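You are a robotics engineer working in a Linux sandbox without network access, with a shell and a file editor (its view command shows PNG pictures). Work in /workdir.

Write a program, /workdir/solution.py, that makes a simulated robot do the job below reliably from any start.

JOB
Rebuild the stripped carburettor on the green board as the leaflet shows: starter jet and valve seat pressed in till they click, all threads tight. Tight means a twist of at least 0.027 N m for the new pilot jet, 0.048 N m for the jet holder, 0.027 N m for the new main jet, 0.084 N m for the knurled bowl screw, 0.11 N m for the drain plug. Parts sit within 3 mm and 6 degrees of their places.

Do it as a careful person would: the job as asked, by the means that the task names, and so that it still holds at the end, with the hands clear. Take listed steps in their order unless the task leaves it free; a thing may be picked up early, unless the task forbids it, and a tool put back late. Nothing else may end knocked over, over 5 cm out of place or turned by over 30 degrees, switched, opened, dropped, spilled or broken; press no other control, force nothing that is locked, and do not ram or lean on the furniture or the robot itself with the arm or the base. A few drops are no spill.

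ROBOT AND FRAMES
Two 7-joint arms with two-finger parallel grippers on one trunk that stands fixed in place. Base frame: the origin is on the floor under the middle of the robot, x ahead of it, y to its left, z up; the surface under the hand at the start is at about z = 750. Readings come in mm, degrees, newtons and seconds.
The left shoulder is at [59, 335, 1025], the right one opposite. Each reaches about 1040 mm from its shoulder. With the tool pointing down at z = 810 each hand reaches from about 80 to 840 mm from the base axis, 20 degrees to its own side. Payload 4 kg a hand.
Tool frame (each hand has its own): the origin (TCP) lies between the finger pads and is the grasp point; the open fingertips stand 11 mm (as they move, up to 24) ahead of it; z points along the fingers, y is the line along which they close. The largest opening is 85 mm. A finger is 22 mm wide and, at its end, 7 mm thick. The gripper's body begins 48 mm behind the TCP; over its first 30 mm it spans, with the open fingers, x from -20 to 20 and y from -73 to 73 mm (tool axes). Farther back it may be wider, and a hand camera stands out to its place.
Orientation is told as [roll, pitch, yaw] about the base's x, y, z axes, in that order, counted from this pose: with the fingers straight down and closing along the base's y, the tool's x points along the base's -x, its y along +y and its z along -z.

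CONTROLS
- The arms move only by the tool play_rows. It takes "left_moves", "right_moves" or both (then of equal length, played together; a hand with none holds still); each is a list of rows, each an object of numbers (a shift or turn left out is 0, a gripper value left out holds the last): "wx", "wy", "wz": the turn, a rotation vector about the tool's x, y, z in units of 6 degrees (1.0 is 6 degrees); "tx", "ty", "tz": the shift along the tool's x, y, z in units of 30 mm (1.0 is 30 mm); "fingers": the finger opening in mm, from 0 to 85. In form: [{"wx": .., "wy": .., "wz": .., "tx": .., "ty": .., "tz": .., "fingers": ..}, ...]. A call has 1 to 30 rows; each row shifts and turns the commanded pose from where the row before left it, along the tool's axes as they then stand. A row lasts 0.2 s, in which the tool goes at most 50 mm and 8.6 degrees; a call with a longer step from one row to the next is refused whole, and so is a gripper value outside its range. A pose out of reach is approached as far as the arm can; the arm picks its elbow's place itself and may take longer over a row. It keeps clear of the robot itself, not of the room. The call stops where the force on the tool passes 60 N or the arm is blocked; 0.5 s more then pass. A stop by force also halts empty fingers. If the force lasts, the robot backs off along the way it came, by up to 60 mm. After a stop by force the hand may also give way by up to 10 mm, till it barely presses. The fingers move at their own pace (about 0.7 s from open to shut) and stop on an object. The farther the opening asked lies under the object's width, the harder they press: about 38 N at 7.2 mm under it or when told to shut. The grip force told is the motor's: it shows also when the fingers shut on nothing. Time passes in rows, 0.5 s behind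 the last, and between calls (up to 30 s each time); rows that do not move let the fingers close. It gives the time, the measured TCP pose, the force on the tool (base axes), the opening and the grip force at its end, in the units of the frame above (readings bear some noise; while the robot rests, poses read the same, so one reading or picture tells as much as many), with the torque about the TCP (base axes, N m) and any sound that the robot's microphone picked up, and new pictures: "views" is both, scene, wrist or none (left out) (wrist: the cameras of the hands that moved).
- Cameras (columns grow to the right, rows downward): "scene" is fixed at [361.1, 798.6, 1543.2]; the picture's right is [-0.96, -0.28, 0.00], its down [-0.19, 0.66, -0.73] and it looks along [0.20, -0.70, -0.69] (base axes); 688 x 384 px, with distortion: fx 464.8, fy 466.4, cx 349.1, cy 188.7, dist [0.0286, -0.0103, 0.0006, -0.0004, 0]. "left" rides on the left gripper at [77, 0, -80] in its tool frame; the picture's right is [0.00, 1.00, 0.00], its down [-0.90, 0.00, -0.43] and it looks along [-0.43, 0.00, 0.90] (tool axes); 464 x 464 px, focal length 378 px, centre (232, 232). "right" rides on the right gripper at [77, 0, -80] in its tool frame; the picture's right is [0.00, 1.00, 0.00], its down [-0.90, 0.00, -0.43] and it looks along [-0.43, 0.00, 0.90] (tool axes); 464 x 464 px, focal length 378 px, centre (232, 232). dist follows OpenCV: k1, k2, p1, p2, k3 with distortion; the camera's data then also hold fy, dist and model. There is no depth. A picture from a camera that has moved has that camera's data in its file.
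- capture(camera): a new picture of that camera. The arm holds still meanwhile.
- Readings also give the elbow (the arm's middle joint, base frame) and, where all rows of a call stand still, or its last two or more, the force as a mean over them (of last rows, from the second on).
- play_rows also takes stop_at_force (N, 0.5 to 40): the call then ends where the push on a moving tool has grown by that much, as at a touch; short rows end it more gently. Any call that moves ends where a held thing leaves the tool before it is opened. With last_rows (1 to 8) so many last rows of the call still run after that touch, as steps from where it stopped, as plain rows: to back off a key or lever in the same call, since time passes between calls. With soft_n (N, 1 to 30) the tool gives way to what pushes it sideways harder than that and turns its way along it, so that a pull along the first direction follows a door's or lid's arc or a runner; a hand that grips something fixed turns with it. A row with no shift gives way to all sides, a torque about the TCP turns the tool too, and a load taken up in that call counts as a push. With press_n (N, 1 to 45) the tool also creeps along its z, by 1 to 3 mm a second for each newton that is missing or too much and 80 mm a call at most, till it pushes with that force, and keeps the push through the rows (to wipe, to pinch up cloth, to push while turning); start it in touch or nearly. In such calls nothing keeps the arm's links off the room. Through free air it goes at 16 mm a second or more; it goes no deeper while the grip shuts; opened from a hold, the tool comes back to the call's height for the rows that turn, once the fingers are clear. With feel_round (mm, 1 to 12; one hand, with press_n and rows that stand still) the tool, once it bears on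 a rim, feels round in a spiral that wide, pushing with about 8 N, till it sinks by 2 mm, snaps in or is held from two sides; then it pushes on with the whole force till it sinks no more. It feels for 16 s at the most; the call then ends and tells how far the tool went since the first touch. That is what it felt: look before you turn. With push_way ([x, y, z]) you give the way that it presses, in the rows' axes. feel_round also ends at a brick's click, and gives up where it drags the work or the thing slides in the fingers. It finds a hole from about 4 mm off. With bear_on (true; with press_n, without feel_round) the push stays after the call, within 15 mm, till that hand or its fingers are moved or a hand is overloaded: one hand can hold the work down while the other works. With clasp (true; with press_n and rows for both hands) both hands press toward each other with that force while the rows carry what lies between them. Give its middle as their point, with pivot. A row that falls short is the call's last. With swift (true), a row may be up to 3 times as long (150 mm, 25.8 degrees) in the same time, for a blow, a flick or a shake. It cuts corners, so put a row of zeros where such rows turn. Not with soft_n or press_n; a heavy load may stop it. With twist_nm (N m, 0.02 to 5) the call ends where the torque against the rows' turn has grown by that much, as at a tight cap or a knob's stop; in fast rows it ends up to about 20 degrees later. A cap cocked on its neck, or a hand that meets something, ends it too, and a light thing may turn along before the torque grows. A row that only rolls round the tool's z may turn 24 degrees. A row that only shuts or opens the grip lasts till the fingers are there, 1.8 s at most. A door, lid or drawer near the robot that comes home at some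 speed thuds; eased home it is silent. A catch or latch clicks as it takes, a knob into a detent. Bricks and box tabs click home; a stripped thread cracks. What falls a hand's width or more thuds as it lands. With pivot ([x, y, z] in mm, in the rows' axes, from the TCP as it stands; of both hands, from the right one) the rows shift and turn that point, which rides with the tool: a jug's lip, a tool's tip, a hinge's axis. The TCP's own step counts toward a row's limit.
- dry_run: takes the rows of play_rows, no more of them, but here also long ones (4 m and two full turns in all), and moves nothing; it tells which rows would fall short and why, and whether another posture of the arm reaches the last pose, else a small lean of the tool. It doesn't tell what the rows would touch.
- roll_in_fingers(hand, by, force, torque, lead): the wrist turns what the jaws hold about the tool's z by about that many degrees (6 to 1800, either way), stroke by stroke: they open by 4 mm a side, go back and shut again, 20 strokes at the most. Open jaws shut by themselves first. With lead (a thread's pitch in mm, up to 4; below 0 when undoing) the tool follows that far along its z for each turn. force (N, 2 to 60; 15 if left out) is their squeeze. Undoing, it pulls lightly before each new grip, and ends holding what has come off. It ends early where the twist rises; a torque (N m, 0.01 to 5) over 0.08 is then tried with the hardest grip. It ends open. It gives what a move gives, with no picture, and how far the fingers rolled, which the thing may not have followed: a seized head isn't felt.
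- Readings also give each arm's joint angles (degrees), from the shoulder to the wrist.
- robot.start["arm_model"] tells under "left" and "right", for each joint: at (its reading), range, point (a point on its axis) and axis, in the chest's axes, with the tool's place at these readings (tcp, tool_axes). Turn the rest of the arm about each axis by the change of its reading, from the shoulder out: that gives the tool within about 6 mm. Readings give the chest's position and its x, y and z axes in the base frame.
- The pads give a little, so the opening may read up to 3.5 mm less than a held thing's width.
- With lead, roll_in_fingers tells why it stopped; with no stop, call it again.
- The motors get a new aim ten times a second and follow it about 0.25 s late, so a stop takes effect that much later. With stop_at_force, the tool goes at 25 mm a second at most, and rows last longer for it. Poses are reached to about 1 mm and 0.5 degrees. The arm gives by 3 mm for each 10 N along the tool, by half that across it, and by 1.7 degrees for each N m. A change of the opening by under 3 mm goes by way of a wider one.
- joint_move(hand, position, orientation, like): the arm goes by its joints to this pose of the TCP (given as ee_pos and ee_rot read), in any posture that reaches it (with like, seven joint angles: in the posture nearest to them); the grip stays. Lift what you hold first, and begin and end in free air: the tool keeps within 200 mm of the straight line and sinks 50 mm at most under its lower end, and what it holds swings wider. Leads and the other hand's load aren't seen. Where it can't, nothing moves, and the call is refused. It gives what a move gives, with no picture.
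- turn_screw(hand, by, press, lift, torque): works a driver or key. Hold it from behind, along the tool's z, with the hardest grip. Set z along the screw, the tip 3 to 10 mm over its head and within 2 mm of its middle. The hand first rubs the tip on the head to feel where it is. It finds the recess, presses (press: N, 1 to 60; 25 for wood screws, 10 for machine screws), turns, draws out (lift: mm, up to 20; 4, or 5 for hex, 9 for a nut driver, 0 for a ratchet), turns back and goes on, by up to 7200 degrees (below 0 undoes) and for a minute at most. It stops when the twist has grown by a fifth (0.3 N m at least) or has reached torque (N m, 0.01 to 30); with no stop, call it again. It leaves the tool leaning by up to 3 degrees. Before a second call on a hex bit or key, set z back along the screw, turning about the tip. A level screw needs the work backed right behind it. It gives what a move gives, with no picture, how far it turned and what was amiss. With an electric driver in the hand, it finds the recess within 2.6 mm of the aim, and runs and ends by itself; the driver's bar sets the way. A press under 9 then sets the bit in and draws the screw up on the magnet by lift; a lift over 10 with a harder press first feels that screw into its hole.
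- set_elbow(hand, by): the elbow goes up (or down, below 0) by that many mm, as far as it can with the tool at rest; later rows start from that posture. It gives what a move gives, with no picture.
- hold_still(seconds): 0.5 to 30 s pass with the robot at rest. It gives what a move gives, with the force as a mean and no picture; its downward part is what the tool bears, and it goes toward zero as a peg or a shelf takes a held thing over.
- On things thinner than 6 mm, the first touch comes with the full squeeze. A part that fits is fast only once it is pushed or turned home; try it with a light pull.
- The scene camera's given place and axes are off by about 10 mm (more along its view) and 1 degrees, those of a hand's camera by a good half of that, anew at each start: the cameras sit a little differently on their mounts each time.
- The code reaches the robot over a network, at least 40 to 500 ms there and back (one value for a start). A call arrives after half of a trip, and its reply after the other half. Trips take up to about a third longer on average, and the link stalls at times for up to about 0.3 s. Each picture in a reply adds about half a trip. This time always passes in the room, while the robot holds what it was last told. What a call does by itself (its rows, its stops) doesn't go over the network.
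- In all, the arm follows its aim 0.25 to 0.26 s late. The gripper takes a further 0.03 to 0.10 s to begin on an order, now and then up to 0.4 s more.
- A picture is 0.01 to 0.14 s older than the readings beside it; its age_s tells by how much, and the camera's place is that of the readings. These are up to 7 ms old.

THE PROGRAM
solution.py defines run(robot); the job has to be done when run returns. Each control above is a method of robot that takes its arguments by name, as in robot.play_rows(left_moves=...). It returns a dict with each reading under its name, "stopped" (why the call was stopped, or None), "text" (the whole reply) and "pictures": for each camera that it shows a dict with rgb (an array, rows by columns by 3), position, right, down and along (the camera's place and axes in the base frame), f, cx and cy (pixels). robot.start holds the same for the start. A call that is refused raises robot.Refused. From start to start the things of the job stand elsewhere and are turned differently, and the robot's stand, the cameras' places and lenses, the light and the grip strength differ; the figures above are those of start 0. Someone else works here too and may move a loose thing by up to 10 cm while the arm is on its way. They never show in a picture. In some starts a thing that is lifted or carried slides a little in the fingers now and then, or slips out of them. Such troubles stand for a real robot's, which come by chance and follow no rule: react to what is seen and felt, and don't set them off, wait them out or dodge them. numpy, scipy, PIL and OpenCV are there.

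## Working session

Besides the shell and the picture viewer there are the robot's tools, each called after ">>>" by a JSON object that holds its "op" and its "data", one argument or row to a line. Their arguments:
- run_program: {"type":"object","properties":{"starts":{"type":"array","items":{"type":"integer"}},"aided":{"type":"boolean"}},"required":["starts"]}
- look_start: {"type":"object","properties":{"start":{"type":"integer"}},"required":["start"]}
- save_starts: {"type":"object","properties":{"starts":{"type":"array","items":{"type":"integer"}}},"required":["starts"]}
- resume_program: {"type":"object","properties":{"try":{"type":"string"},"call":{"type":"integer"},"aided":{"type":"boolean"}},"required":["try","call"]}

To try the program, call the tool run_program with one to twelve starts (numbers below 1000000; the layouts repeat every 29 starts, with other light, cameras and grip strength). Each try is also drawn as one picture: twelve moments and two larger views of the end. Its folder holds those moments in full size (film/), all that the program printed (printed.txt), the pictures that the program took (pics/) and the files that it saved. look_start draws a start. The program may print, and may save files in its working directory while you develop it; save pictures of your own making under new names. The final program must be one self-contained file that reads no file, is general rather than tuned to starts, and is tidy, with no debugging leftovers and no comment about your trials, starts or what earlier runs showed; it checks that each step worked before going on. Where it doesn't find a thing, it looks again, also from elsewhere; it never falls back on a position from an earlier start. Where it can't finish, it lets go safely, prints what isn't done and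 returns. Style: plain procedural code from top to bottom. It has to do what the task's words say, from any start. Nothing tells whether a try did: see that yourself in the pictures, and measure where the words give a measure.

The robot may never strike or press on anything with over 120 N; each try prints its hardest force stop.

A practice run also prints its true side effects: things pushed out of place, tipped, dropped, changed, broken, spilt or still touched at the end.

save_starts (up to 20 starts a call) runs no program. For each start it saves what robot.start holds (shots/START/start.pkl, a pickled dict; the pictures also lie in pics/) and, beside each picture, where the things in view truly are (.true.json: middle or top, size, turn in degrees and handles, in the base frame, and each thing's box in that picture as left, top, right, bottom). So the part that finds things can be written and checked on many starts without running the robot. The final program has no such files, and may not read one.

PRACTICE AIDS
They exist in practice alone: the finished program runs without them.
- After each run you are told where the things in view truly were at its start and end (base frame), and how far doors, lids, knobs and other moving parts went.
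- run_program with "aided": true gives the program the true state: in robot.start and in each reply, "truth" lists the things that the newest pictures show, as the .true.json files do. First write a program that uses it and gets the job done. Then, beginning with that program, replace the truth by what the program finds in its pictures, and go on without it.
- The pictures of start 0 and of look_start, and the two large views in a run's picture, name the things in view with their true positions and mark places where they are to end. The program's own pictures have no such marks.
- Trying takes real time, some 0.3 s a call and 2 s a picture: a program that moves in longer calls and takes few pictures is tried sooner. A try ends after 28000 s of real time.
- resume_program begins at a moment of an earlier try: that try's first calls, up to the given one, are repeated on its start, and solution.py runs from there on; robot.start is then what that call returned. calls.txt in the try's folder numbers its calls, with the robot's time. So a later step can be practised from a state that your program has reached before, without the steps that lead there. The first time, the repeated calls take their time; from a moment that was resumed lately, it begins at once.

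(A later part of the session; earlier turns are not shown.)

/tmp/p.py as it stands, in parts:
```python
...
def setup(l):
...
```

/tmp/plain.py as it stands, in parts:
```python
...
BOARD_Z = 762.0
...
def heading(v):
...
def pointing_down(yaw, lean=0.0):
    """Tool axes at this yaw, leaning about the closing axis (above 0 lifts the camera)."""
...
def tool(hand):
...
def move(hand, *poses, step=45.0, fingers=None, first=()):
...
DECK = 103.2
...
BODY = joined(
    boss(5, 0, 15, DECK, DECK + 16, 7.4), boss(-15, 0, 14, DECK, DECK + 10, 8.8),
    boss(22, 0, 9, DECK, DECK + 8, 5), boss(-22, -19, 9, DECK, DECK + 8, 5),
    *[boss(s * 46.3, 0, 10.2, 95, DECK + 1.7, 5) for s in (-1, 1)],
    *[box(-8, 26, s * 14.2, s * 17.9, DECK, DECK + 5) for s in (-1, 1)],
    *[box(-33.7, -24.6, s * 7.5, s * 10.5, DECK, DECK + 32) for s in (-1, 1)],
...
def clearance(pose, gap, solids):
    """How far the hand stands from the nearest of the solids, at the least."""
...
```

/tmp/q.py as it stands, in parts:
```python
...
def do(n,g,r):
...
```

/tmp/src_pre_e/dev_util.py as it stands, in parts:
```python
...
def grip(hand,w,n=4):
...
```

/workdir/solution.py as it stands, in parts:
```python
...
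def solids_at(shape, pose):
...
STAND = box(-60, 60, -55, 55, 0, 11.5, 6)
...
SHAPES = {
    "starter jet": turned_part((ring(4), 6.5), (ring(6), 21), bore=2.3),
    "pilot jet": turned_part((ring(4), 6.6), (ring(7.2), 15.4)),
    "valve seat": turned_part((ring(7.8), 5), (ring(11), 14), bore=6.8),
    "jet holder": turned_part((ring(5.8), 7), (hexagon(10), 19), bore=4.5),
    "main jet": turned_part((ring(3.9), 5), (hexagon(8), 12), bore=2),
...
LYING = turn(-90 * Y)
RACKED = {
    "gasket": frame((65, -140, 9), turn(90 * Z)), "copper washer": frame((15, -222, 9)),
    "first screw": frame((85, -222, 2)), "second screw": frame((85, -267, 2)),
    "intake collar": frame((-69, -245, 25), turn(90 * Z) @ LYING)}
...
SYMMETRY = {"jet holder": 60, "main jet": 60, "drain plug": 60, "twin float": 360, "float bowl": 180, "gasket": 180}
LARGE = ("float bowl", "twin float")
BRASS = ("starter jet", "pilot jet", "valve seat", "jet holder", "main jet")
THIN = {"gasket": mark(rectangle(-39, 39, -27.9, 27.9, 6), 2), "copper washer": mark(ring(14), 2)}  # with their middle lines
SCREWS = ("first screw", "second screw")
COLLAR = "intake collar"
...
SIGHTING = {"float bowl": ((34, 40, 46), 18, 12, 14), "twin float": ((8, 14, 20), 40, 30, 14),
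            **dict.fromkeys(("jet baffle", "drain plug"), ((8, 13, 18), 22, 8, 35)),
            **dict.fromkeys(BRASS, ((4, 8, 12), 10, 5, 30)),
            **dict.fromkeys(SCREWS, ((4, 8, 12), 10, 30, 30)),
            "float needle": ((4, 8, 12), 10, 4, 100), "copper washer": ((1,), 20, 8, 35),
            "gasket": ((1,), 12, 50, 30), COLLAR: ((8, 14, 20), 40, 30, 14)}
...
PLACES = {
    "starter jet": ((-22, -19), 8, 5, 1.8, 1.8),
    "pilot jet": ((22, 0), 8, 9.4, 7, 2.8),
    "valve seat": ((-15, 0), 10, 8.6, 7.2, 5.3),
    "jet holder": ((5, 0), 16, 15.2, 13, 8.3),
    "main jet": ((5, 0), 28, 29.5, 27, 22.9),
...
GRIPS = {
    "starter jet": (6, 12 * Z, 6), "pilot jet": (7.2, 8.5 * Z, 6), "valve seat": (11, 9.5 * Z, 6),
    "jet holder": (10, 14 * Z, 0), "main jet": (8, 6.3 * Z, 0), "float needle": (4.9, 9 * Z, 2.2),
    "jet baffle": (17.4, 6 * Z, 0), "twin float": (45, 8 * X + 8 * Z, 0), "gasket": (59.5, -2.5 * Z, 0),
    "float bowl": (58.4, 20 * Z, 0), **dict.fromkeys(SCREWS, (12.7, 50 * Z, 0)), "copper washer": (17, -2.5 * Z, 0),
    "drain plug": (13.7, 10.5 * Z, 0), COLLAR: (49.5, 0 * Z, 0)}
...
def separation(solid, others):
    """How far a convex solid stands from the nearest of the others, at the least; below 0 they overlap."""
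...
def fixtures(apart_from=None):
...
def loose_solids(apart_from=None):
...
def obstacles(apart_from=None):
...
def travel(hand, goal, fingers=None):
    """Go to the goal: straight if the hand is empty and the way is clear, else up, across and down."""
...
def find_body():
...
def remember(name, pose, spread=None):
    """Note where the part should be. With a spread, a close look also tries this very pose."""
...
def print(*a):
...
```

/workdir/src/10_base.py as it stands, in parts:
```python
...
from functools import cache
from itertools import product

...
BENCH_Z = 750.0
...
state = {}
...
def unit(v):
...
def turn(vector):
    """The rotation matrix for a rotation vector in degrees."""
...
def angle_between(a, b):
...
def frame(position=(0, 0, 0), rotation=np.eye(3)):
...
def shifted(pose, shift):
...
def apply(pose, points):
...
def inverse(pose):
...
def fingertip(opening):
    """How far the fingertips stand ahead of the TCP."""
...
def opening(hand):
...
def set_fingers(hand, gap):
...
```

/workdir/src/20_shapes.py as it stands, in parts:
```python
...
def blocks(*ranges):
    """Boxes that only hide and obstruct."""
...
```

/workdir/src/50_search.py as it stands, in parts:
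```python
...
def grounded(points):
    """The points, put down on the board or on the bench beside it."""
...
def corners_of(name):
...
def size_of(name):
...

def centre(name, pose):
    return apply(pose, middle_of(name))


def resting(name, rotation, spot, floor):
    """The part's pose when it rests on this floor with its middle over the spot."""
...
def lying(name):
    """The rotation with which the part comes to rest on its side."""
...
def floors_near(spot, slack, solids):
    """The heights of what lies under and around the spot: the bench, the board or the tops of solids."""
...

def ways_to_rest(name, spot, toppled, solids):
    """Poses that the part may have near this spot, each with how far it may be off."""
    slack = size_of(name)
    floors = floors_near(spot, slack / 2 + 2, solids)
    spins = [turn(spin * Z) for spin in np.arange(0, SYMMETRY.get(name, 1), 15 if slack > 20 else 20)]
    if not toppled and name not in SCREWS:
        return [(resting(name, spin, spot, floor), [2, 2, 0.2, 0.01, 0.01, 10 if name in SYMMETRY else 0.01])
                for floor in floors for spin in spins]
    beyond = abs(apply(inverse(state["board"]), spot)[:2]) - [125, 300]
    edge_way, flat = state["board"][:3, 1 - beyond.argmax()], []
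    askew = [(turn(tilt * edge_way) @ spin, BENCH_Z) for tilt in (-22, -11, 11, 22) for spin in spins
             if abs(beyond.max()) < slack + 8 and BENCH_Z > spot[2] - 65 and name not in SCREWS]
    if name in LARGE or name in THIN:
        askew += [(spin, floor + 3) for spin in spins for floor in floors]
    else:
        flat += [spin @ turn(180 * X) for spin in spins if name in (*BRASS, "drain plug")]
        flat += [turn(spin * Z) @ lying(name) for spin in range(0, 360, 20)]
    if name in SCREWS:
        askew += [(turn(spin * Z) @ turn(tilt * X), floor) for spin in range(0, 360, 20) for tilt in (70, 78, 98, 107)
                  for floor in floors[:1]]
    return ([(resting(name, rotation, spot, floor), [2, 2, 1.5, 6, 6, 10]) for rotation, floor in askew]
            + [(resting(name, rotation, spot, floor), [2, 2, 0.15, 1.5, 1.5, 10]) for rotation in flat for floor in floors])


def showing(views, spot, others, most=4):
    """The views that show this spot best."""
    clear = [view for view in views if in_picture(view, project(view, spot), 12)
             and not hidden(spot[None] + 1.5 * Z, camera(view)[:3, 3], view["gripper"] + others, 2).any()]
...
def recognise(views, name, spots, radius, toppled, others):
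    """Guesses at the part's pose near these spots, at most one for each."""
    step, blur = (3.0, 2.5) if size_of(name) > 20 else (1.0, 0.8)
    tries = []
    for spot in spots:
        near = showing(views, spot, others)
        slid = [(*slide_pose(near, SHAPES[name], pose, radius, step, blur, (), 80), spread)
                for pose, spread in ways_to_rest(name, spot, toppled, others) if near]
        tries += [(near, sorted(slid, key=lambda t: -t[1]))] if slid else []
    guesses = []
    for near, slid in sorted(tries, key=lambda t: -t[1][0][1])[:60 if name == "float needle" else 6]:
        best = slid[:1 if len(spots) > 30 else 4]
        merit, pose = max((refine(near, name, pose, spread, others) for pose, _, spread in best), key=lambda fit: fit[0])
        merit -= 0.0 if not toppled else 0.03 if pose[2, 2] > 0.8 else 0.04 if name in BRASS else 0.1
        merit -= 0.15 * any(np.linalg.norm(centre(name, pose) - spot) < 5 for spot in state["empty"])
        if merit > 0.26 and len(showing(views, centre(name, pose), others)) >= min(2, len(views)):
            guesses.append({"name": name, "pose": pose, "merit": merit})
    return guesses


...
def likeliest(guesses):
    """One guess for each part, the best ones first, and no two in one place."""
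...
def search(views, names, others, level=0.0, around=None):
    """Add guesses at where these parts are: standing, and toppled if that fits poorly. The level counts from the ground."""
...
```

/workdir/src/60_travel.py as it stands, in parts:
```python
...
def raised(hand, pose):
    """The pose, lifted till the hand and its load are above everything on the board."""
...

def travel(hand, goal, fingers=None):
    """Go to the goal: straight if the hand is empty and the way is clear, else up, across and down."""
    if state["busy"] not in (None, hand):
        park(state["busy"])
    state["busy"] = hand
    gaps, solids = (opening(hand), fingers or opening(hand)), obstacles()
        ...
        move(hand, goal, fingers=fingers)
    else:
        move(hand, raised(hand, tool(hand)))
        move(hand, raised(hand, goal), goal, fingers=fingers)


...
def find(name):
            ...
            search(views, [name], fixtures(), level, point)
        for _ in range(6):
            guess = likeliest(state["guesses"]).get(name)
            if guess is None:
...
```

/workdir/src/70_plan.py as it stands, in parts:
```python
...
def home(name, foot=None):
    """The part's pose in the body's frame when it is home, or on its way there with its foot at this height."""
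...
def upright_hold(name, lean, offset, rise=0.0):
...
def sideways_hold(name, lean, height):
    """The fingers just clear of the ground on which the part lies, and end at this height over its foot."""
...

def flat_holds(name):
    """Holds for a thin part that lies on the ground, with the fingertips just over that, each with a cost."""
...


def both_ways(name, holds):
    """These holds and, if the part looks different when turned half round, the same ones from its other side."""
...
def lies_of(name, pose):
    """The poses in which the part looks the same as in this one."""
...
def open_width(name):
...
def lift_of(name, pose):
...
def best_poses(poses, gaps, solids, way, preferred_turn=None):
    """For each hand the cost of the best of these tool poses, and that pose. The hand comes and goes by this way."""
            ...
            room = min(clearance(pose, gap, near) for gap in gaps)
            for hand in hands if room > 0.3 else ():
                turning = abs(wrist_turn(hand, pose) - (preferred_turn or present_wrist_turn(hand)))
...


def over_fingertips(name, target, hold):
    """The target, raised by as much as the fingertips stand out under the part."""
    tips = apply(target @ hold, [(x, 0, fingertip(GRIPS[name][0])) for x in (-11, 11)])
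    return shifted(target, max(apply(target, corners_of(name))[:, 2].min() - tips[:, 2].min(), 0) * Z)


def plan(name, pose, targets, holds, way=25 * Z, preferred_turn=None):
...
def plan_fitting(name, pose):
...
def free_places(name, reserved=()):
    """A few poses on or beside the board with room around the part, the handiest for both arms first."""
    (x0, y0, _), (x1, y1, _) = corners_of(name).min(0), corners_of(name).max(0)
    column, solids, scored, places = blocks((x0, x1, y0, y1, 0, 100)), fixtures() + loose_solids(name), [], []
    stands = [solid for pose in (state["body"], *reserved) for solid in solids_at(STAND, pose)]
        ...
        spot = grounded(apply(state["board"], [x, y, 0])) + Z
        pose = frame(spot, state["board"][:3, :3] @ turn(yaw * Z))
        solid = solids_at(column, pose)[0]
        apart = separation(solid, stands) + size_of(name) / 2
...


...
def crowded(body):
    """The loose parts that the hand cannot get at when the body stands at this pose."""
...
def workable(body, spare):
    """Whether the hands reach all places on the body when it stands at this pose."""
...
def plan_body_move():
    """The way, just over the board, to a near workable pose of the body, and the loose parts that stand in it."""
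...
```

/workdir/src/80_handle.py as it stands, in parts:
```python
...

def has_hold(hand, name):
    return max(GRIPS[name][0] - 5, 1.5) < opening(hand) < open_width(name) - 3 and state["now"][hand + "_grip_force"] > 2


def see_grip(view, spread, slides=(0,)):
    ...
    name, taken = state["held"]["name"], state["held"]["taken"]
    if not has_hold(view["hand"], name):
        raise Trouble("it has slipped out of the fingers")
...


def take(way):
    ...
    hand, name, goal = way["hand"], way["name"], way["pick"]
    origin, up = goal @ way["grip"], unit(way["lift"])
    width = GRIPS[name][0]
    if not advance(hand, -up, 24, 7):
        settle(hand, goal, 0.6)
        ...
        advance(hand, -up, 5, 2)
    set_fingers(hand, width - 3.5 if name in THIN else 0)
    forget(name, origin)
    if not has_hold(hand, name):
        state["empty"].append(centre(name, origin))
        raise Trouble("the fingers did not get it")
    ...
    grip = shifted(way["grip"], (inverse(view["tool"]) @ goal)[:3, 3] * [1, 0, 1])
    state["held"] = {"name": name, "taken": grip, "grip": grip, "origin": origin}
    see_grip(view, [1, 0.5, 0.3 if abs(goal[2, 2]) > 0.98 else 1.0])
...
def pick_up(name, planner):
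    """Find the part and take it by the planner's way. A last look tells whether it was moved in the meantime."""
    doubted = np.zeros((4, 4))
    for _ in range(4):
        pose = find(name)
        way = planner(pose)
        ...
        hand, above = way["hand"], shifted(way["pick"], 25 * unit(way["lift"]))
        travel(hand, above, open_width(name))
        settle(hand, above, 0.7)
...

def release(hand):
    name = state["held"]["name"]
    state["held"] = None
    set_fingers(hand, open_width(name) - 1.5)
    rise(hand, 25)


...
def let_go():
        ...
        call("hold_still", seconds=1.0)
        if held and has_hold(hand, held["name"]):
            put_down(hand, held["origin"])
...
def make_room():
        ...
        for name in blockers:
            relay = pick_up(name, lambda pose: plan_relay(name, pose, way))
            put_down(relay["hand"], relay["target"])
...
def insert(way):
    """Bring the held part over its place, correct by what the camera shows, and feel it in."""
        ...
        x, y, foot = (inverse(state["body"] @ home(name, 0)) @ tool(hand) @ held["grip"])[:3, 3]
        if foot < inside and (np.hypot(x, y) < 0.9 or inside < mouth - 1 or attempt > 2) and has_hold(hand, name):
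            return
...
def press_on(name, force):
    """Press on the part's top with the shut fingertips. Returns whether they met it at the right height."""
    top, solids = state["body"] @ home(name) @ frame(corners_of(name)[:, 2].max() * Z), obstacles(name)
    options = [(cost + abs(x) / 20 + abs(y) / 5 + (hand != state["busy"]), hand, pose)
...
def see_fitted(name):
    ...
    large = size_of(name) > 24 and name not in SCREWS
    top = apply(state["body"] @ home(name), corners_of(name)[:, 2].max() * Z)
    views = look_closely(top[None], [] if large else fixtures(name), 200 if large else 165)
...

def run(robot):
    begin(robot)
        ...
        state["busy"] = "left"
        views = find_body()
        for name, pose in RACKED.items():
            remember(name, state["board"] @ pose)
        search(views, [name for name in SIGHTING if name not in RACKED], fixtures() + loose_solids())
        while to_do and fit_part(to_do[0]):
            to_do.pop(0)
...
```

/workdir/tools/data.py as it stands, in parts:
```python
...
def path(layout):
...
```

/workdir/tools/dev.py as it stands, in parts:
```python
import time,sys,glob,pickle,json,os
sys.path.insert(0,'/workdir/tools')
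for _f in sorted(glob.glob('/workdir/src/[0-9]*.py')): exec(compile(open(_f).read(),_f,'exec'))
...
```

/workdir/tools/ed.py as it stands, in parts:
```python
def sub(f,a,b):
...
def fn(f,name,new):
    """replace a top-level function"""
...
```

```bash
cd /workdir && cat > /tmp/e2.py <<'EOF'
import sys; sys.path.insert(0,'/workdir/tools')
from ed import *
fn('50_search.py','ways_to_rest','''
def ways_to_rest(name, spot, toppled, solids):
    """Poses that the part may have near this spot, each with how far it may be off: its usual ones, or toppled ones."""
    slack = size_of(name)
    floors = floors_near(spot, slack / 2 + 2, solids)
    spins = [turn(spin * Z) for spin in np.arange(0, SYMMETRY.get(name, 1), 15 if slack > 20 else 20)]
    headings, flat, askew = [turn(spin * Z) for spin in range(0, 360, 20)], [], []
    if name in SCREWS and toppled:
        askew = [(way @ turn(tilt * X), floor) for way in headings for tilt in (70, 78, 98, 107) for floor in floors[:1]]
    elif name in SCREWS:
        flat = [way @ lying(name) for way in headings]
    elif not toppled:
        return [(resting(name, spin, spot, floor), [2, 2, 0.2, 0.01, 0.01, 10 if name in SYMMETRY else 0.01])
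                for floor in floors for spin in spins]
    else:
        beyond = abs(apply(inverse(state["board"]), spot)[:2]) - [125, 300]
        if abs(beyond.max()) < slack + 8 and BENCH_Z > spot[2] - 65:
            edge_way = state["board"][:3, 1 - beyond.argmax()]
            askew = [(turn(tilt * edge_way) @ spin, BENCH_Z) for tilt in (-22, -11, 11, 22) for spin in spins]
        if name in LARGE or name in THIN:
            askew += [(spin, floor + 3) for spin in spins for floor in floors]
        else:
            flat = [way @ lying(name) for way in headings]
            flat += [spin @ turn(180 * X) for spin in spins if name in (*BRASS, "drain plug")]
    return ([(resting(name, rotation, spot, floor), [2, 2, 1.5, 6, 6, 10]) for rotation, floor in askew]
            + [(resting(name, rotation, spot, floor), [2, 2, 0.15, 1.5, 1.5, 10]) for rotation in flat for floor in floors])
''')
sub('50_search.py','else 0.04 if name in BRASS else 0.1','else 0.04 if name in BRASS + SCREWS else 0.1')
# width carried in the way
sub('70_plan.py','''def flat_holds(name):''','''def lengthwise_holds(name):
    """Holds over both ends of a part that lies on its side, each with a cost."""
    length = length_of(name)
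    return [(abs(lean) / 10 + abs(offset) / 4,
             frame(length / 2 * Z, turn(lean * Z) @ np.c_[-side * Y, side * Z, -X]) @ frame((offset, 0, 1.5 - abs(lean) / 20 - fingertip(length))))
            for lean, offset, side in product((0, -20, 20, -40, 40), (0, -4, 4, -8.5, 8.5), (-1, 1))]


def flat_holds(name):''')
sub('50_search.py','''def centre(name, pose):''','''def length_of(name):
    return float(corners_of(name)[:, 2].max())


def centre(name, pose):''')
fn('70_plan.py','over_fingertips','''
def over_fingertips(name, target, hold, width):
    """The target, raised by as much as the fingertips stand out under the part."""
    tips = apply(target @ hold, [(x, 0, fingertip(width)) for x in (-11, 11)])
    return shifted(target, max(apply(target, corners_of(name))[:, 2].min() - tips[:, 2].min(), 0) * Z)
''')
fn('70_plan.py','plan','''
def plan(name, pose, targets, holds, way=25 * Z, preferred_turn=None, lengthwise=False):
    """The best way to take the part from its pose to one of the targets, or None."""
    width, gap = (length_of(name), length_of(name) + 6) if lengthwise else (GRIPS[name][0], open_width(name))
    solids, lift, options = obstacles(name), lift_of(name, pose), []
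    for cost, hold in sorted(holds, key=lambda hold: hold[0]):
        if options and cost > min(option["cost"] for option in options) - 2.5:
            break
        picks = best_poses([lie @ hold for lie in lies_of(name, pose)], (width, gap), solids, lift)
        puts = best_poses([over_fingertips(name, target, hold, width) @ hold for target in targets if picks],
                          (width, width + 4), solids, way, preferred_turn)
        options += [{"cost": cost + picks[hand][0] + puts[hand][0] + 0.5 * (hand != state["busy"]), "hand": hand, "name": name,
                     "pick": picks[hand][1], "target": puts[hand][1] @ inverse(hold), "grip": inverse(hold), "lift": lift,
                     "width": width, "gap": gap}
                    for hand in picks.keys() & puts.keys()]
    return min(options, key=lambda option: option["cost"], default=None)
''')
fn('70_plan.py','plan_relay','''
def plan_toppling(name, pose, places):
    """A way to put a part that stands on its head down so that it falls on its side."""
    holds = [(rise, frame(rotation=turn(180 * X)) @ upright_hold(name, 0, offset, rise + 2 - length_of(name) - GRIPS[name][1][2]))
             for offset in (-6, 6) for rise in (0, 2)]
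    targets = [resting(name, turn(yaw * Z) @ turn(125 * Y), place[:3, 3], place[2, 3] + 1)
               for place in places[:2] for yaw in range(0, 360, 30)]
    return plan(name, pose, targets, holds)


def plan_standing(name, pose, place):
    """A way to stand the part up at this place."""
    if pose[2, 2] < 0.5:
        holds = [(abs(lean - 30) / 10, hold) for lean in (30, 40, 50)
                 for hold in spins(sideways_hold(name, lean, min(length_of(name) - 7.5 - lean / 4, 1)), 180)]
    elif name in THIN:
        holds = flat_holds(name)
    else:
        holds = both_ways(name, [(abs(lean) / 8 + abs(offset) / 4 + rise / 2, upright_hold(name, lean, offset, rise - abs(lean) / 10))
                                 for lean, offset, rise in product((0, -15, 15, -30, 30, -45, 45), (0, -5, 5, -8, 8, -9.5, 9.5), (0, 2.5))])
    return plan(name, pose, spins(place, 180 if name in LARGE else 15), holds)


def plan_lying(name, pose, place):
    """A way to lay a lying part down at this place, turned so that it can be stood up or fitted from there."""
    targets = [resting(name, turn(yaw * Z) @ LYING, place[:3, 3], place[2, 3]) for yaw in range(0, 360, 30)]
    targets = [target for target in targets if (plan_fitting(name, target) if name in SCREWS else plan_standing(name, target, place))]
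    length = length_of(name)
    holds = [(abs(lean - 90) / 10 + abs(shift) / 4, hold)
             for lean, shift in product((90, 70, 110, 50, 130), np.arange(-2, 3) * max(4, length / 6))
             for hold in spins(sideways_hold(name, lean, length * 0.6 - 10 + shift), 180)]
    return plan(name, pose, targets, holds) or plan(name, pose, targets, lengthwise_holds(name), lengthwise=True)


def plan_relay(name, pose, reserved=()):
    """A way to put the part down again: off the reserved places, or so that it is a step nearer to being fitted."""
    places = free_places(name, reserved)
    if pose[2, 2] < -0.5:
        return plan_toppling(name, pose, places)
    standing = (plan_standing(name, pose, place) for place in places
                if name not in SCREWS and (reserved or plan_fitting(name, place)))
    laying = (plan_lying(name, pose, place) for place in places[:3] if pose[2, 2] < 0.5)
    return next(filter(None, chain(standing, laying)), None)
''')
sub('10_base.py','from itertools import product','from itertools import chain, product')
sub('70_plan.py','''    (x0, y0, _), (x1, y1, _) = corners_of(name).min(0), corners_of(name).max(0)
''','''    extent = [(-25, -25, 0), (25, 25, 0)] if name in SCREWS else corners_of(name)
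    (x0, y0, _), (x1, y1, _) = np.min(extent, 0), np.max(extent, 0)
''')
fn('80_handle.py','has_hold','''
def has_hold(way):
    hand = way["hand"]
    return max(way["width"] - 5, 1.5) < opening(hand) < way["gap"] - 3 and state["now"][hand + "_grip_force"] > 2
''')
sub('80_handle.py','if not has_hold(view["hand"], name):','if not has_hold(state["held"]):')
sub('80_handle.py','''    origin, up = goal @ way["grip"], unit(way["lift"])
    width = GRIPS[name][0]
''','''    origin, up, width = goal @ way["grip"], unit(way["lift"]), way["width"]
''')
sub('80_handle.py','set_fingers(hand, width - 3.5 if name in THIN else 0)','set_fingers(hand, width - 4.5 if name == "copper washer" else 0)')
sub('80_handle.py','''    if not has_hold(hand, name):
        state["empty"]''','''    if not has_hold(way):
        state["empty"]''')
sub('80_handle.py','state["held"] = {"name": name, "taken": grip, "grip": grip, "origin": origin}','state["held"] = dict(way, taken=grip, grip=grip, origin=origin)')
sub('80_handle.py','travel(hand, above, open_width(name))','travel(hand, above, way["gap"])')
fn('80_handle.py','release','''
def release(hand):
    gap, state["held"] = state["held"]["gap"], None
    set_fingers(hand, gap - 1.5)
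    rise(hand, 25)
''')
sub('80_handle.py','if held and has_hold(hand, held["name"]):','if held and has_hold(held):')
sub('80_handle.py','attempt > 2) and has_hold(hand, name):','attempt > 2) and has_hold(held):')
sub('80_handle.py','frame(corners_of(name)[:, 2].max() * Z), obstacles(name)','frame(length_of(name) * Z), obstacles(name)')
sub('80_handle.py','home(name), corners_of(name)[:, 2].max() * Z)','home(name), length_of(name) * Z)')
sub('80_handle.py','''        views = find_body()
        for name, pose in RACKED.items():
            remember(name, state["board"] @ pose)
        search(views, [name for name in SIGHTING if name not in RACKED], fixtures() + loose_solids())
''','''        take_stock()
''')
sub('80_handle.py','''def run(robot):''','''def take_stock():
    """Find the board, the body and the loose parts. The racks tell where the others stand."""
    views = find_body()
    for name, pose in RACKED.items():
        remember(name, state["board"] @ pose)
    search(views, [name for name in SIGHTING if name not in RACKED], fixtures() + loose_solids())


def run(robot):''')
EOF
python3 /tmp/e2.py && ./mk && python3 tools/names.py solution.py; cat > /tmp/mc.py <<'EOF'
# Monte Carlo: a part is dropped somewhere; is there a way on?
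exec(open('/tmp/q.py').read().split("for l in eval")[0])
rng=np.random.default_rng(int(sys.argv[2])); names=list(PLACES); bad=0; tot=0
for l in eval(sys.argv[1]):
    T=setup(l)
    if not workable(state['body'],4) or crowded(state['body']):
        way,bl=plan_body_move()
        for n in bl:
            g=likeliest(state['guesses'])[n]; do(n,g,plan_relay(n,g['pose'],way))
        state['body']=way[-1]
    for n in PLACES:
        g=likeliest(state['guesses']).get(n)
        if n not in (*LARGE,*THIN) and rng.random()<.5:
            for _ in range(100):
                s=rng.uniform(0,1); spot=centre(n,g['pose'])*(1-s)+s*state['body'][:3,3]+rng.normal(0,25,3); spot[2]=790
                R=turn(rng.uniform(0,360)*Z)@(lying(n) if (n in SCREWS or rng.random()<.6) and n!=COLLAR else np.eye(3))
                fl=floors_near(spot,1,solids_at(STAND,state['body'])); p=resting(n,R,spot,fl[-1])
                if min(separation(so,obstacles(n)) for so in solids_at(SHAPES[n],shifted(p,.6*Z)))>.3: break
            g['pose']=p; s=''; t0=time.time()
            for k in range(4):
                q=plan_fitting(n,g['pose'])
                if q: break
                r=plan_relay(n,g['pose'])
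                if not r: break
                s+=do(n,g,r)+('L' if r['width']!=GRIPS[n][0] else '')
            tot+=1; bad+=not q
            print(l,n,'T%.0f'%angle_between(p[:3,2],Z),s,'ok' if q else 'NO WAY at body %s board %s'%(apply(inverse(state['body']),centre(n,p)).round(),apply(inverse(state['board']),centre(n,p)).round()),'%.0fs'%(time.time()-t0),flush=True)
        state['guesses']=[x for x in state['guesses'] if x['name']!=n]; state['fitted'][n]=home(n)
print(bad,tot)
EOF
export OMP_NUM_THREADS=1 OPENBLAS_NUM_THREADS=1; timeout 400 python3 /tmp/mc.py "range(0,29,4)" 1 > /tmp/a.txt 2>&1 & timeout 400 python3 /tmp/mc.py "range(2,29,4)" 2 > /tmp/b.txt 2>&1; wait; cat /tmp/a.txt /tmp/b.txt
```

```text
unused local move fingers
unused local begin chest
unused local mark normal
unused local mark spacing
unused local rounded_box low
unused local rounded_box high
unused local rounded_box eighth
unused local rounded_box normals
unused local finger_blocks tip
unused local finger_blocks half
unused local sights moved
unused local finger_sights view
unused local finger_sights mount
unused local finger_sights gap
unused local sights pose
unused local sights mounts
unused local peaks level
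unused local ways_to_rest edge_way
unused local showing others
unused local colour_at points
unused local colour_merit others
unused local colour_merit toward
unused local recognise radius
unused local recognise step
unused local recognise blur
unused local search around
unused local search sure
unused local search near
unused local body_from_survey shape
unused local body_from_survey near
unused local assembly apart_from
unused local loose_solids apart_from
unused local survey inset
unused local survey yaw
unused local look_closely distance
unused local look_closely solids
unused local look_closely azimuth
unused local look_closely present
unused local look_closely farther
unused local look_closely lean
unused local forget name
unused local forget pose
unused local inspect toppled
unused local spins pose
unused local lengthwise_holds length
unused local flat_holds name
unused local both_ways name
unused local fitting_holds width
unused local fitting_holds offset
unused local best_poses way
unused local over_fingertips width
unused local plan hold
unused local plan_lying place
unused local plan_body_move left
unused local plan_body_move spin
unused local carry_body hold
unused local press_on top
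unused local press_on solids
unused local fit_at_place final
unused globals ['rounded_box', 'run']
0 valve seat T90 [L11 20>20][L8 60>30] ok 10s
0 jet holder T90  NO WAY at body [-48.  -9.  16.] board [-33.  -2.  16.] 12s
0 main jet T90 [L8 0>0][L10 40>50] ok 8s
0 drain plug T0  ok 0s
4 starter jet T90 [L7 0>0][L10 40>50] ok 10s
4 pilot jet T0 [L11 45>45] ok 19s
4 main jet T0 [R8 30>30] ok 4s
4 float needle T90 [L8 0>0][L11 40>50] ok 19s
4 jet baffle T0  ok 1s
4 first screw T85  ok 0s
4 intake collar T0  ok 1s
8 starter jet T90 [L6 0>0]L[L10 40>50] ok 10s
8 pilot jet T90 [R10 60>30] ok 1s
8 float needle T90 [L8 0>0][R8 60>30] ok 19s
8 first screw T85 [R16 15>20] ok 2s
8 second screw T85 [R8 5>0] ok 2s
12 valve seat T90 [R11 40>50] ok 1s
12 float needle T0  ok 1s
12 drain plug T97 [R5 7>0]L[R8 40>50] ok 8s
16 starter jet T90 [L12 40>40][R8 60>30] ok 15s
16 valve seat T90 [R10 50>40] ok 3s
16 first screw T85  NO WAY at body [-100.   10.    5.] board [ 46. -89.   5.] 11s
16 drain plug T0  ok 0s
16 intake collar T0  NO WAY at body [19. 82.  7.] board [ -67. -169.    7.] 22s
20 starter jet T90 [L8 0>0][L10 40>50] ok 13s
20 main jet T90 [L7 0>0][R8 60>30] ok 9s
20 float needle T0  ok 2s
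20 jet baffle T90 [L5 0>0][R7 60>30] ok 6s
20 first screw T85  NO WAY at body [253.  43.   5.] board [  49. -213.    5.] 4s
20 drain plug T97 [R12 41>40]L[L5 60>30] ok 5s
20 intake collar T0  ok 1s
24 valve seat T90 [R9 20>20][L6 0>0][L6 0>0][L6 0>0] NO WAY at body [77. 51.  6.] board [-50.  55.   6.] 30s
24 jet holder T0  ok 0s
24 main jet T0  ok 0s
24 float needle T90 [L11 50>40] ok 3s
24 jet baffle T0  ok 0s
24 drain plug T97 [R5 13>20][R5 60>30] ok 10s
28 starter jet T0  ok 1s
28 jet holder T90  NO WAY at body [31. 18. 16.] board [-8. -2. 16.] 9s
28 main jet T90  NO WAY at body [68. 16.  4.] board [ -8. -39.   4.] 8s
28 float needle T90 [R8 60>30] ok 4s
28 first screw T85  NO WAY at body [249.  60.   5.] board [  43. -218.    5.] 6s
28 drain plug T97 [L9 47>50] ok 1s
28 intake collar T0  ok 2s
8 44
2 starter jet T90 [R9 0>0][L8 60>30] ok 10s
2 pilot jet T0  ok 0s
2 valve seat T90 [R13 40>40][L8 60>30] ok 9s
2 jet baffle T90  NO WAY at body [-37. -28.  20.] board [71.  8. 20.] 14s
6 starter jet T90 [L7 60>30] ok 2s
6 pilot jet T90 [R8 0>0]L[L9 60>30] ok 9s
6 float needle T0  ok 1s
10 starter jet T0  ok 0s
10 pilot jet T90 [L8 0>0]L[R11 40>50] ok 10s
10 valve seat T90 [R10 50>40] ok 2s
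10 jet holder T0  ok 0s
10 main jet T90 [L9 0>0][R8 60>30] ok 7s
10 drain plug T97  NO WAY at body [-14.  39.  20.] board [15. -7. 20.] 9s
10 intake collar T0  ok 3s
14 valve seat T90 [L9 50>40] ok 2s
14 jet holder T90 [R7 0>0][L7 50>40] ok 7s
14 float needle T0 [L10 45>45] ok 16s
14 jet baffle T90 [L10 40>40][L8 50>40] ok 8s
14 first screw T85  ok 0s
14 drain plug T97 [R7 57>40] ok 1s
18 pilot jet T90  NO WAY at body [ 37. -10.  15.] board [-82.  18.  15.] 10s
18 main jet T90 [L10 20>20]L[R10 50>40] ok 6s
18 float needle T0 [L11 30>30] ok 21s
18 jet baffle T0  ok 1s
18 second screw T85 [L8 5>0] ok 3s
18 drain plug T97 [R9 47>50] ok 1s
18 intake collar T0  ok 3s
22 pilot jet T0  ok 1s
22 valve seat T90 [L13 20>20][R8 60>30] ok 10s
22 jet holder T0 [L4 15>15] ok 1s
22 float needle T0  ok 2s
22 first screw T85 [R10 21>20]L ok 3s
22 second screw T85 [L13 15>20] ok 2s
22 drain plug T97 [L7 67>30] ok 1s
26 jet baffle T0  ok 0s
26 drain plug T97 [R11 33>40][R9 40>50] ok 7s
3 36
```

```bash
cd /workdir && cat > /tmp/e3.py <<'EOF'
import sys; sys.path.insert(0,'/workdir/tools')
from ed import *
fn('70_plan.py','lengthwise_holds','')
fn('70_plan.py','over_fingertips','''
def over_fingertips(name, target, hold):
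    """The target, raised by as much as the fingertips stand out under the part."""
    tips = apply(target @ hold, [(x, 0, fingertip(GRIPS[name][0])) for x in (-11, 11)])
    return shifted(target, max(apply(target, corners_of(name))[:, 2].min() - tips[:, 2].min(), 0) * Z)
''')
fn('70_plan.py','plan','''
def ways_between(name, picks, puts, grip, cost, **details):
    """The ways for those hands that can both take the part and put it down with this grip."""
    return [{"cost": cost + picks[hand][0] + puts[hand][0] + 0.5 * (hand != state["busy"]), "hand": hand, "name": name,
             "pick": picks[hand][1], "target": puts[hand][1] @ grip, "grip": grip, **details} for hand in picks.keys() & puts.keys()]


def plan(name, pose, targets, holds, way=25 * Z, preferred_turn=None):
    """The best way to take the part from its pose to one of the targets, or None."""
    solids, width, gap, lift, options = obstacles(name), GRIPS[name][0], open_width(name), lift_of(name, pose), []
    for cost, hold in sorted(holds, key=lambda hold: hold[0]):
        if options and cost > min(option["cost"] for option in options) - 2.5:
            break
        picks = best_poses([lie @ hold for lie in lies_of(name, pose)], (width, gap), solids, lift)
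        puts = best_poses([over_fingertips(name, target, hold) @ hold for target in targets if picks],
                          (width, width + 4), solids, way, preferred_turn)
        options += ways_between(name, picks, puts, inverse(hold), cost, lift=lift, width=width, gap=gap)
    return min(options, key=lambda option: option["cost"], default=None)
''')
sub('70_plan.py','''            for hand in hands if room > 0.3 else ():''','''            for hand in hands if room > 0.3 and clearance(shifted(pose, way), gaps[-1], near) > 0.3 else ():''')
sub('70_plan.py','''    return plan(name, pose, targets, holds) or plan(name, pose, targets, lengthwise_holds(name), lengthwise=True)
''','''    return plan(name, pose, targets, holds) if targets else None


def plan_plucking(name, pose, place):
    """A way to get the part out of a tight spot, with any hold that has room, and to put it down as it lay."""
    points, solids, options = apply(pose, SHAPES[name]["edges"][:, :3]), obstacles(name), []
    spots = apply(pose, [z * Z for z in (54, 36, 22, 8)]) if name in SCREWS else [centre(name, pose)]
    targets = [resting(name, turn(yaw * Z) @ pose[:3, :3], place[:3, 3], grounded(place[:3, 3])[2] + 1) for yaw in range(0, 360, 30)]
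    for lean, offset, spot, yaw in product((0, -20, 20, -40, 40, -55, 55), (0, -5, 5, -9, 9), spots, range(0, 360, 15)):
        axes, cost = pointing_down(yaw, lean), abs(lean) / 10 + abs(offset) / 4
        if options and abs(lean) / 10 > min(option["cost"] for option in options) - 2.5:
            break
        lowest = spot[2] + min(axes[2, 0] * (x - offset) for x in (-11, 11))
        depth, local = min((lowest - points[:, 2].min() - 0.8) / -axes[2, 2], 5), (points - spot) @ axes + offset * X
        across = local[(abs(local[:, 0]) < 12) & (local[:, 2] < depth + 1), 1]
        if depth > 0 and len(across) and (width := np.ptp(across)) < 75:
            pick = frame(spot + axes @ [-offset, across.min() + width / 2, depth - fingertip(width)], axes)
            picks = best_poses([pick], (width + 5,), solids + solids_at(SHAPES[name], pose), 25 * Z)
            puts = best_poses([target @ inverse(pose) @ pick for target in targets if picks], (width + 5,), solids, 25 * Z)
            options += ways_between(name, picks, puts, inverse(pick) @ pose, cost + width / 8,
                                    lift=25 * Z, width=min(width, GRIPS[name][0]), gap=width + 5)
    return min(options, key=lambda option: option["cost"], default=None)
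''')
fn('70_plan.py','plan_relay','''
def plan_relay(name, pose, reserved=()):
    """A way to put the part down again: off the reserved places, or so that it is a step nearer to being fitted."""
    places = [place for place in free_places(name, reserved) if reserved or name in SCREWS or plan_fitting(name, place)]
    ways = chain((plan_toppling(name, pose, place) for place in places[:3] if pose[2, 2] < -0.5),
                 (plan_standing(name, pose, place) for place in places if pose[2, 2] > -0.5 and name not in SCREWS),
                 (plan_lying(name, pose, place) for place in places[:3] if abs(pose[2, 2]) < 0.5),
                 (plan_plucking(name, pose, place) for place in places[:2] if name not in THIN))
    return next(filter(None, ways), None)
''')
sub('70_plan.py','def plan_toppling(name, pose, places):','def plan_toppling(name, pose, place):')
sub('70_plan.py','''    targets = [resting(name, turn(yaw * Z) @ turn(125 * Y), place[:3, 3], place[2, 3] + 1)
               for place in places[:2] for yaw in range(0, 360, 30)]
''','''    targets = [resting(name, turn(yaw * Z) @ turn(125 * Y), place[:3, 3], place[2, 3] + 1) for yaw in range(0, 360, 30)]
''')
sub('70_plan.py','''    (x0, y0, _), (x1, y1, _) = np.min(extent, 0), np.max(extent, 0)
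''','''    (x0, y0, z0), (x1, y1, _) = np.min(extent, 0), np.max(extent, 0)
''')
sub('70_plan.py','''        pose = frame(spot, state["board"][:3, :3] @ turn(yaw * Z))
        solid = solids_at(column, pose)[0]''','''        pose = frame(spot - z0 * Z, state["board"][:3, :3] @ turn(yaw * Z))
        solid = solids_at(column, pose)[0]''')
sub('70_plan.py','blocks((x0, x1, y0, y1, 0, 100))','blocks((x0, x1, y0, y1, z0, 100))')
sub('60_travel.py','''def travel(hand, goal, fingers=None):''','''def way_up(hand, pose, gap):
    """Poses that lead from this one to above everything: straight up, or first back along the tool from under the body."""
    body = solids_at(BODY, state["body"]) if state["body"] is not None and pose[2, 3] < BOARD_Z + DECK else []
    starts = [pose @ frame(-back * Z) for back in (0, 25, 50, 75)]
    start = next((s for s in starts if all(clearance(shifted(s, rise * Z), gap, body) > 0.3 for rise in range(12, 100, 12))), pose)
    return [start] * (start is not pose and start is not starts[0]) + [raised(hand, start)]


def travel(hand, goal, fingers=None):''')
sub('60_travel.py','''    start = next((s for s in starts if all(clearance(shifted(s, rise * Z), gap, body) > 0.3 for rise in range(12, 100, 12))), pose)
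    return [start] * (start is not pose and start is not starts[0]) + [raised(hand, start)]
''','''    for back in (0, 25, 50, 75):
        start = pose @ frame(-back * Z)
        if all(clearance(shifted(start, rise * Z), gap, body) > 0.3 for rise in range(12, 100, 12)):
            return [start] * (back > 0) + [raised(hand, start)]
    return [raised(hand, pose)]
''')
sub('60_travel.py','''    starts = [pose @ frame(-back * Z) for back in (0, 25, 50, 75)]
''','')
sub('60_travel.py','''        move(hand, raised(hand, tool(hand)))
        move(hand, raised(hand, goal), goal, fingers=fingers)''','''        move(hand, *way_up(hand, tool(hand), gaps[0]))
        move(hand, *way_up(hand, goal, gaps[1])[::-1], goal, fingers=fingers)''')
sub('60_travel.py','''    move(hand, raised(hand, tool(hand)))
    joints''','''    move(hand, *way_up(hand, tool(hand), opening(hand)))
    joints''')
sub('80_handle.py','''        move(hand, raised(hand, tool(hand)))
''','''        move(hand, *way_up(hand, tool(hand), opening(hand)))
''')
sub('80_handle.py','''    for _ in range(4):
        way = pick_up(name, lambda pose: plan_fitting''','''    for _ in range(6):
        way = pick_up(name, lambda pose: plan_fitting''')
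EOF
python3 /tmp/e3.py && ./mk && sed -i "s/('L' if r\['width'\]!=GRIPS\[n\]\[0\] else '')/('P%.0f'%r['gap'] if r['gap']!=open_width(n) else '')/; s/for k in range(4)/for k in range(6)/" /tmp/mc.py && python3 - <<'EOF'
s=open('/tmp/mc.py').read()
s=s.replace("print(l,n,","(not q or 'P' in s) and print(l,n,")
open('/tmp/mc.py','w').write(s)
EOF
export OMP_NUM_THREADS=1 OPENBLAS_NUM_THREADS=1; timeout 550 python3 /tmp/mc.py "range(0,29,4)" 1 > /tmp/a.txt 2>&1 & timeout 550 python3 /tmp/mc.py "range(2,29,4)" 2 > /tmp/b.txt 2>&1; wait; cat /tmp/a.txt /tmp/b.txt
```

```text
0 jet holder T90  NO WAY at body [-48.  -9.  16.] board [-33.  -2.  16.] 14s
4 first screw T85 [R12 20>20]P26 ok 13s
8 starter jet T90 [L10 0>0]P26[L10 40>50] ok 22s
12 drain plug T97 [R12 20>20]P24[R6 67>30] ok 20s
16 first screw T85 [L10 0>0]P22 ok 14s
20 first screw T85 [R10 0>0]P14 ok 11s
20 drain plug T97 [L14 40>40]P25[R6 67>30] ok 14s
24 valve seat T90 [R9 20>20][L6 0>0][L6 0>0][L6 0>0][L6 0>0][L6 0>0] NO WAY at body [77. 51.  6.] board [-50.  55.   6.] 39s
28 jet holder T90  NO WAY at body [31. 18. 16.] board [-8. -2. 16.] 8s
28 main jet T90  NO WAY at body [68. 16.  4.] board [ -8. -39.   4.] 7s
28 first screw T85 [R11 0>0]P40[L8 5>0] ok 15s
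4 44
2 valve seat T90  NO WAY at body [44. 15. 17.] board [-7. 56. 17.] 17s
2 jet baffle T90  NO WAY at body [-37. -28.  20.] board [71.  8. 20.] 16s
6 pilot jet T90 [R10 0>0]P21[L8 0>0][L9 60>30] ok 23s
10 pilot jet T90  NO WAY at body [ 28. -61.   4.] board [-86. -49.   4.] 11s
10 drain plug T97  NO WAY at body [-14.  39.  20.] board [15. -7. 20.] 11s
18 pilot jet T90  NO WAY at body [ 37. -10.  15.] board [-82.  18.  15.] 16s
18 main jet T90 [L13 20>20]P17[L7 0>0][R10 50>40] ok 22s
22 valve seat T90 [L13 20>20]P18[R6 0>0][R12 40>50] ok 20s
22 first screw T85 [R17 20>20]P46[R7 15>20] ok 11s
22 drain plug T97  NO WAY at body [41.  6. 20.] board [-58. -58.  20.] 10s
6 36
```

```bash
cd /workdir && export OMP_NUM_THREADS=1 OPENBLAS_NUM_THREADS=1; cat > /tmp/d1.py <<'EOF'
exec(open('/tmp/q.py').read().split("for l in eval")[0])
T=setup(24)
if not workable(state['body'],4) or crowded(state['body']):
    way,bl=plan_body_move()
    for n in bl:
        g=likeliest(state['guesses'])[n]; do(n,g,plan_relay(n,g['pose'],way))
    state['body']=way[-1]
for n in ('starter jet','pilot jet'):
    state['guesses']=[x for x in state['guesses'] if x['name']!=n]; state['fitted'][n]=home(n)
n='valve seat'; g=likeliest(state['guesses'])[n]
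pl=free_places(n); print([ (p[:3,3].round(),bool(plan_fitting(n,p))) for p in pl])
for yaw in range(0,360,60):
    g['pose']=resting(n,turn(yaw*Z)@lying(n),apply(state['body'],[77,51,0]),762); s=''
    for k in range(4):
        if plan_fitting(n,g['pose']): s+='ok'; break
        r=plan_relay(n,g['pose'])
        if not r: break
        s+=do(n,g,r)+'%s %.0f T%.0f'%(centre(n,g['pose']),heading(g['pose'][:3,2]),angle_between(g['pose'][:3,2],Z))
    print(yaw,s)
EOF
python3 /tmp/d1.py
```

```text
[(array([ 435., -170.,  763.]), True), (array([ 480., -170.,  763.]), True), (array([435., 115., 763.]), True), (array([435., 160., 763.]), True), (array([435., 205., 763.]), True), (array([435.,  70., 763.]), True), (array([ 525., -170.,  763.]), True), (array([435., 250., 763.]), True)]
0 [L14 40>40][435.13 115.03 767.5 ] -90 T90[L10 50>40][ 435.01 -169.97  769.  ] 1 T0ok
60 [R8 0>0][ 435.01 -169.97  767.5 ] -30 T90[L6 0>0][ 435.01 -169.97  767.5 ] -30 T90[L6 0>0][ 435.01 -169.97  767.5 ] -30 T90[L6 0>0][ 435.01 -169.97  767.5 ] -30 T90
120 [R11 20>20][ 435.01 -169.97  767.5 ] -30 T90[L6 0>0][ 435.01 -169.97  767.5 ] -30 T90[L6 0>0][ 435.01 -169.97  767.5 ] -30 T90[L6 0>0][ 435.01 -169.97  767.5 ] -30 T90
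180 [L8 60>30][ 435.01 -169.97  769.  ] -26 T0ok
240 [R9 60>30][ 435.01 -169.97  769.  ] 14 T0ok
300 [L10 20>20][ 435.01 -169.97  767.5 ] 150 T90[R8 60>30][ 435.01 -169.97  769.  ] 14 T0ok
```

```bash
cd /workdir && export OMP_NUM_THREADS=1 OPENBLAS_NUM_THREADS=1; cat > /tmp/d2.py <<'EOF'
exec(open('/tmp/d1.py').read().split("pl=free")[0])
for n in ('valve seat','first screw','float needle'):
  for place in free_places(n)[:3]:
    t0=time.time(); o=[]
    for yaw in range(0,360,20):
        t=resting(n,turn(yaw*Z)@lying(n),place[:3,3],place[2,3]-1); r=plan_fitting(n,t) if n in SCREWS else plan_standing(n,t,place)
        o.append('%s%.0f'%(r['hand'][0],r['cost']) if r else '-')
    print(n,place[:3,3],' '.join(o),'%.1fs'%(time.time()-t0))
EOF
python3 /tmp/d2.py
```

```text
valve seat [ 435.01 -169.97  763.  ] r10 r10 r10 - - - - - l12 - - - r8 l9 l9 l9 - - 4.1s
valve seat [ 480.01 -169.99  763.  ] - - - - - - - - - - - - - - l11 - - - 1.3s
valve seat [435.13 115.03 763.  ] l10 - - - - - l9 l8 l8 l8 r12 r9 r8 r8 r10 l8 l9 l10 6.5s
first screw [ 450.01 -169.98  763.  ] - - - - r13 r17 - - - - - - r13 l12 l13 l13 l20 - 2.2s
first screw [ 495.01 -170.    763.  ] - - r13 r12 r14 r15 r17 - - - - - - l16 l13 - - - 2.9s
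first screw [ 434.94 -334.97  751.  ] r12 r12 r16 r14 r17 r13 r17 - - r14 - - l12 l12 - - r14 r12 2.7s
float needle [ 435.01 -169.97  763.  ] r13 r11 r11 - r11 - - - - - - - r8 l8 l8 l8 - - 3.5s
float needle [ 480.01 -169.99  763.  ] - - - - - - - - - - - - - - l8 - - - 1.0s
float needle [435.16 175.03 763.  ] l9 - r11 r11 l11 l10 l11 l8 l8 l8 l8 r12 r8 r8 r8 l8 l8 l9 7.2s
```

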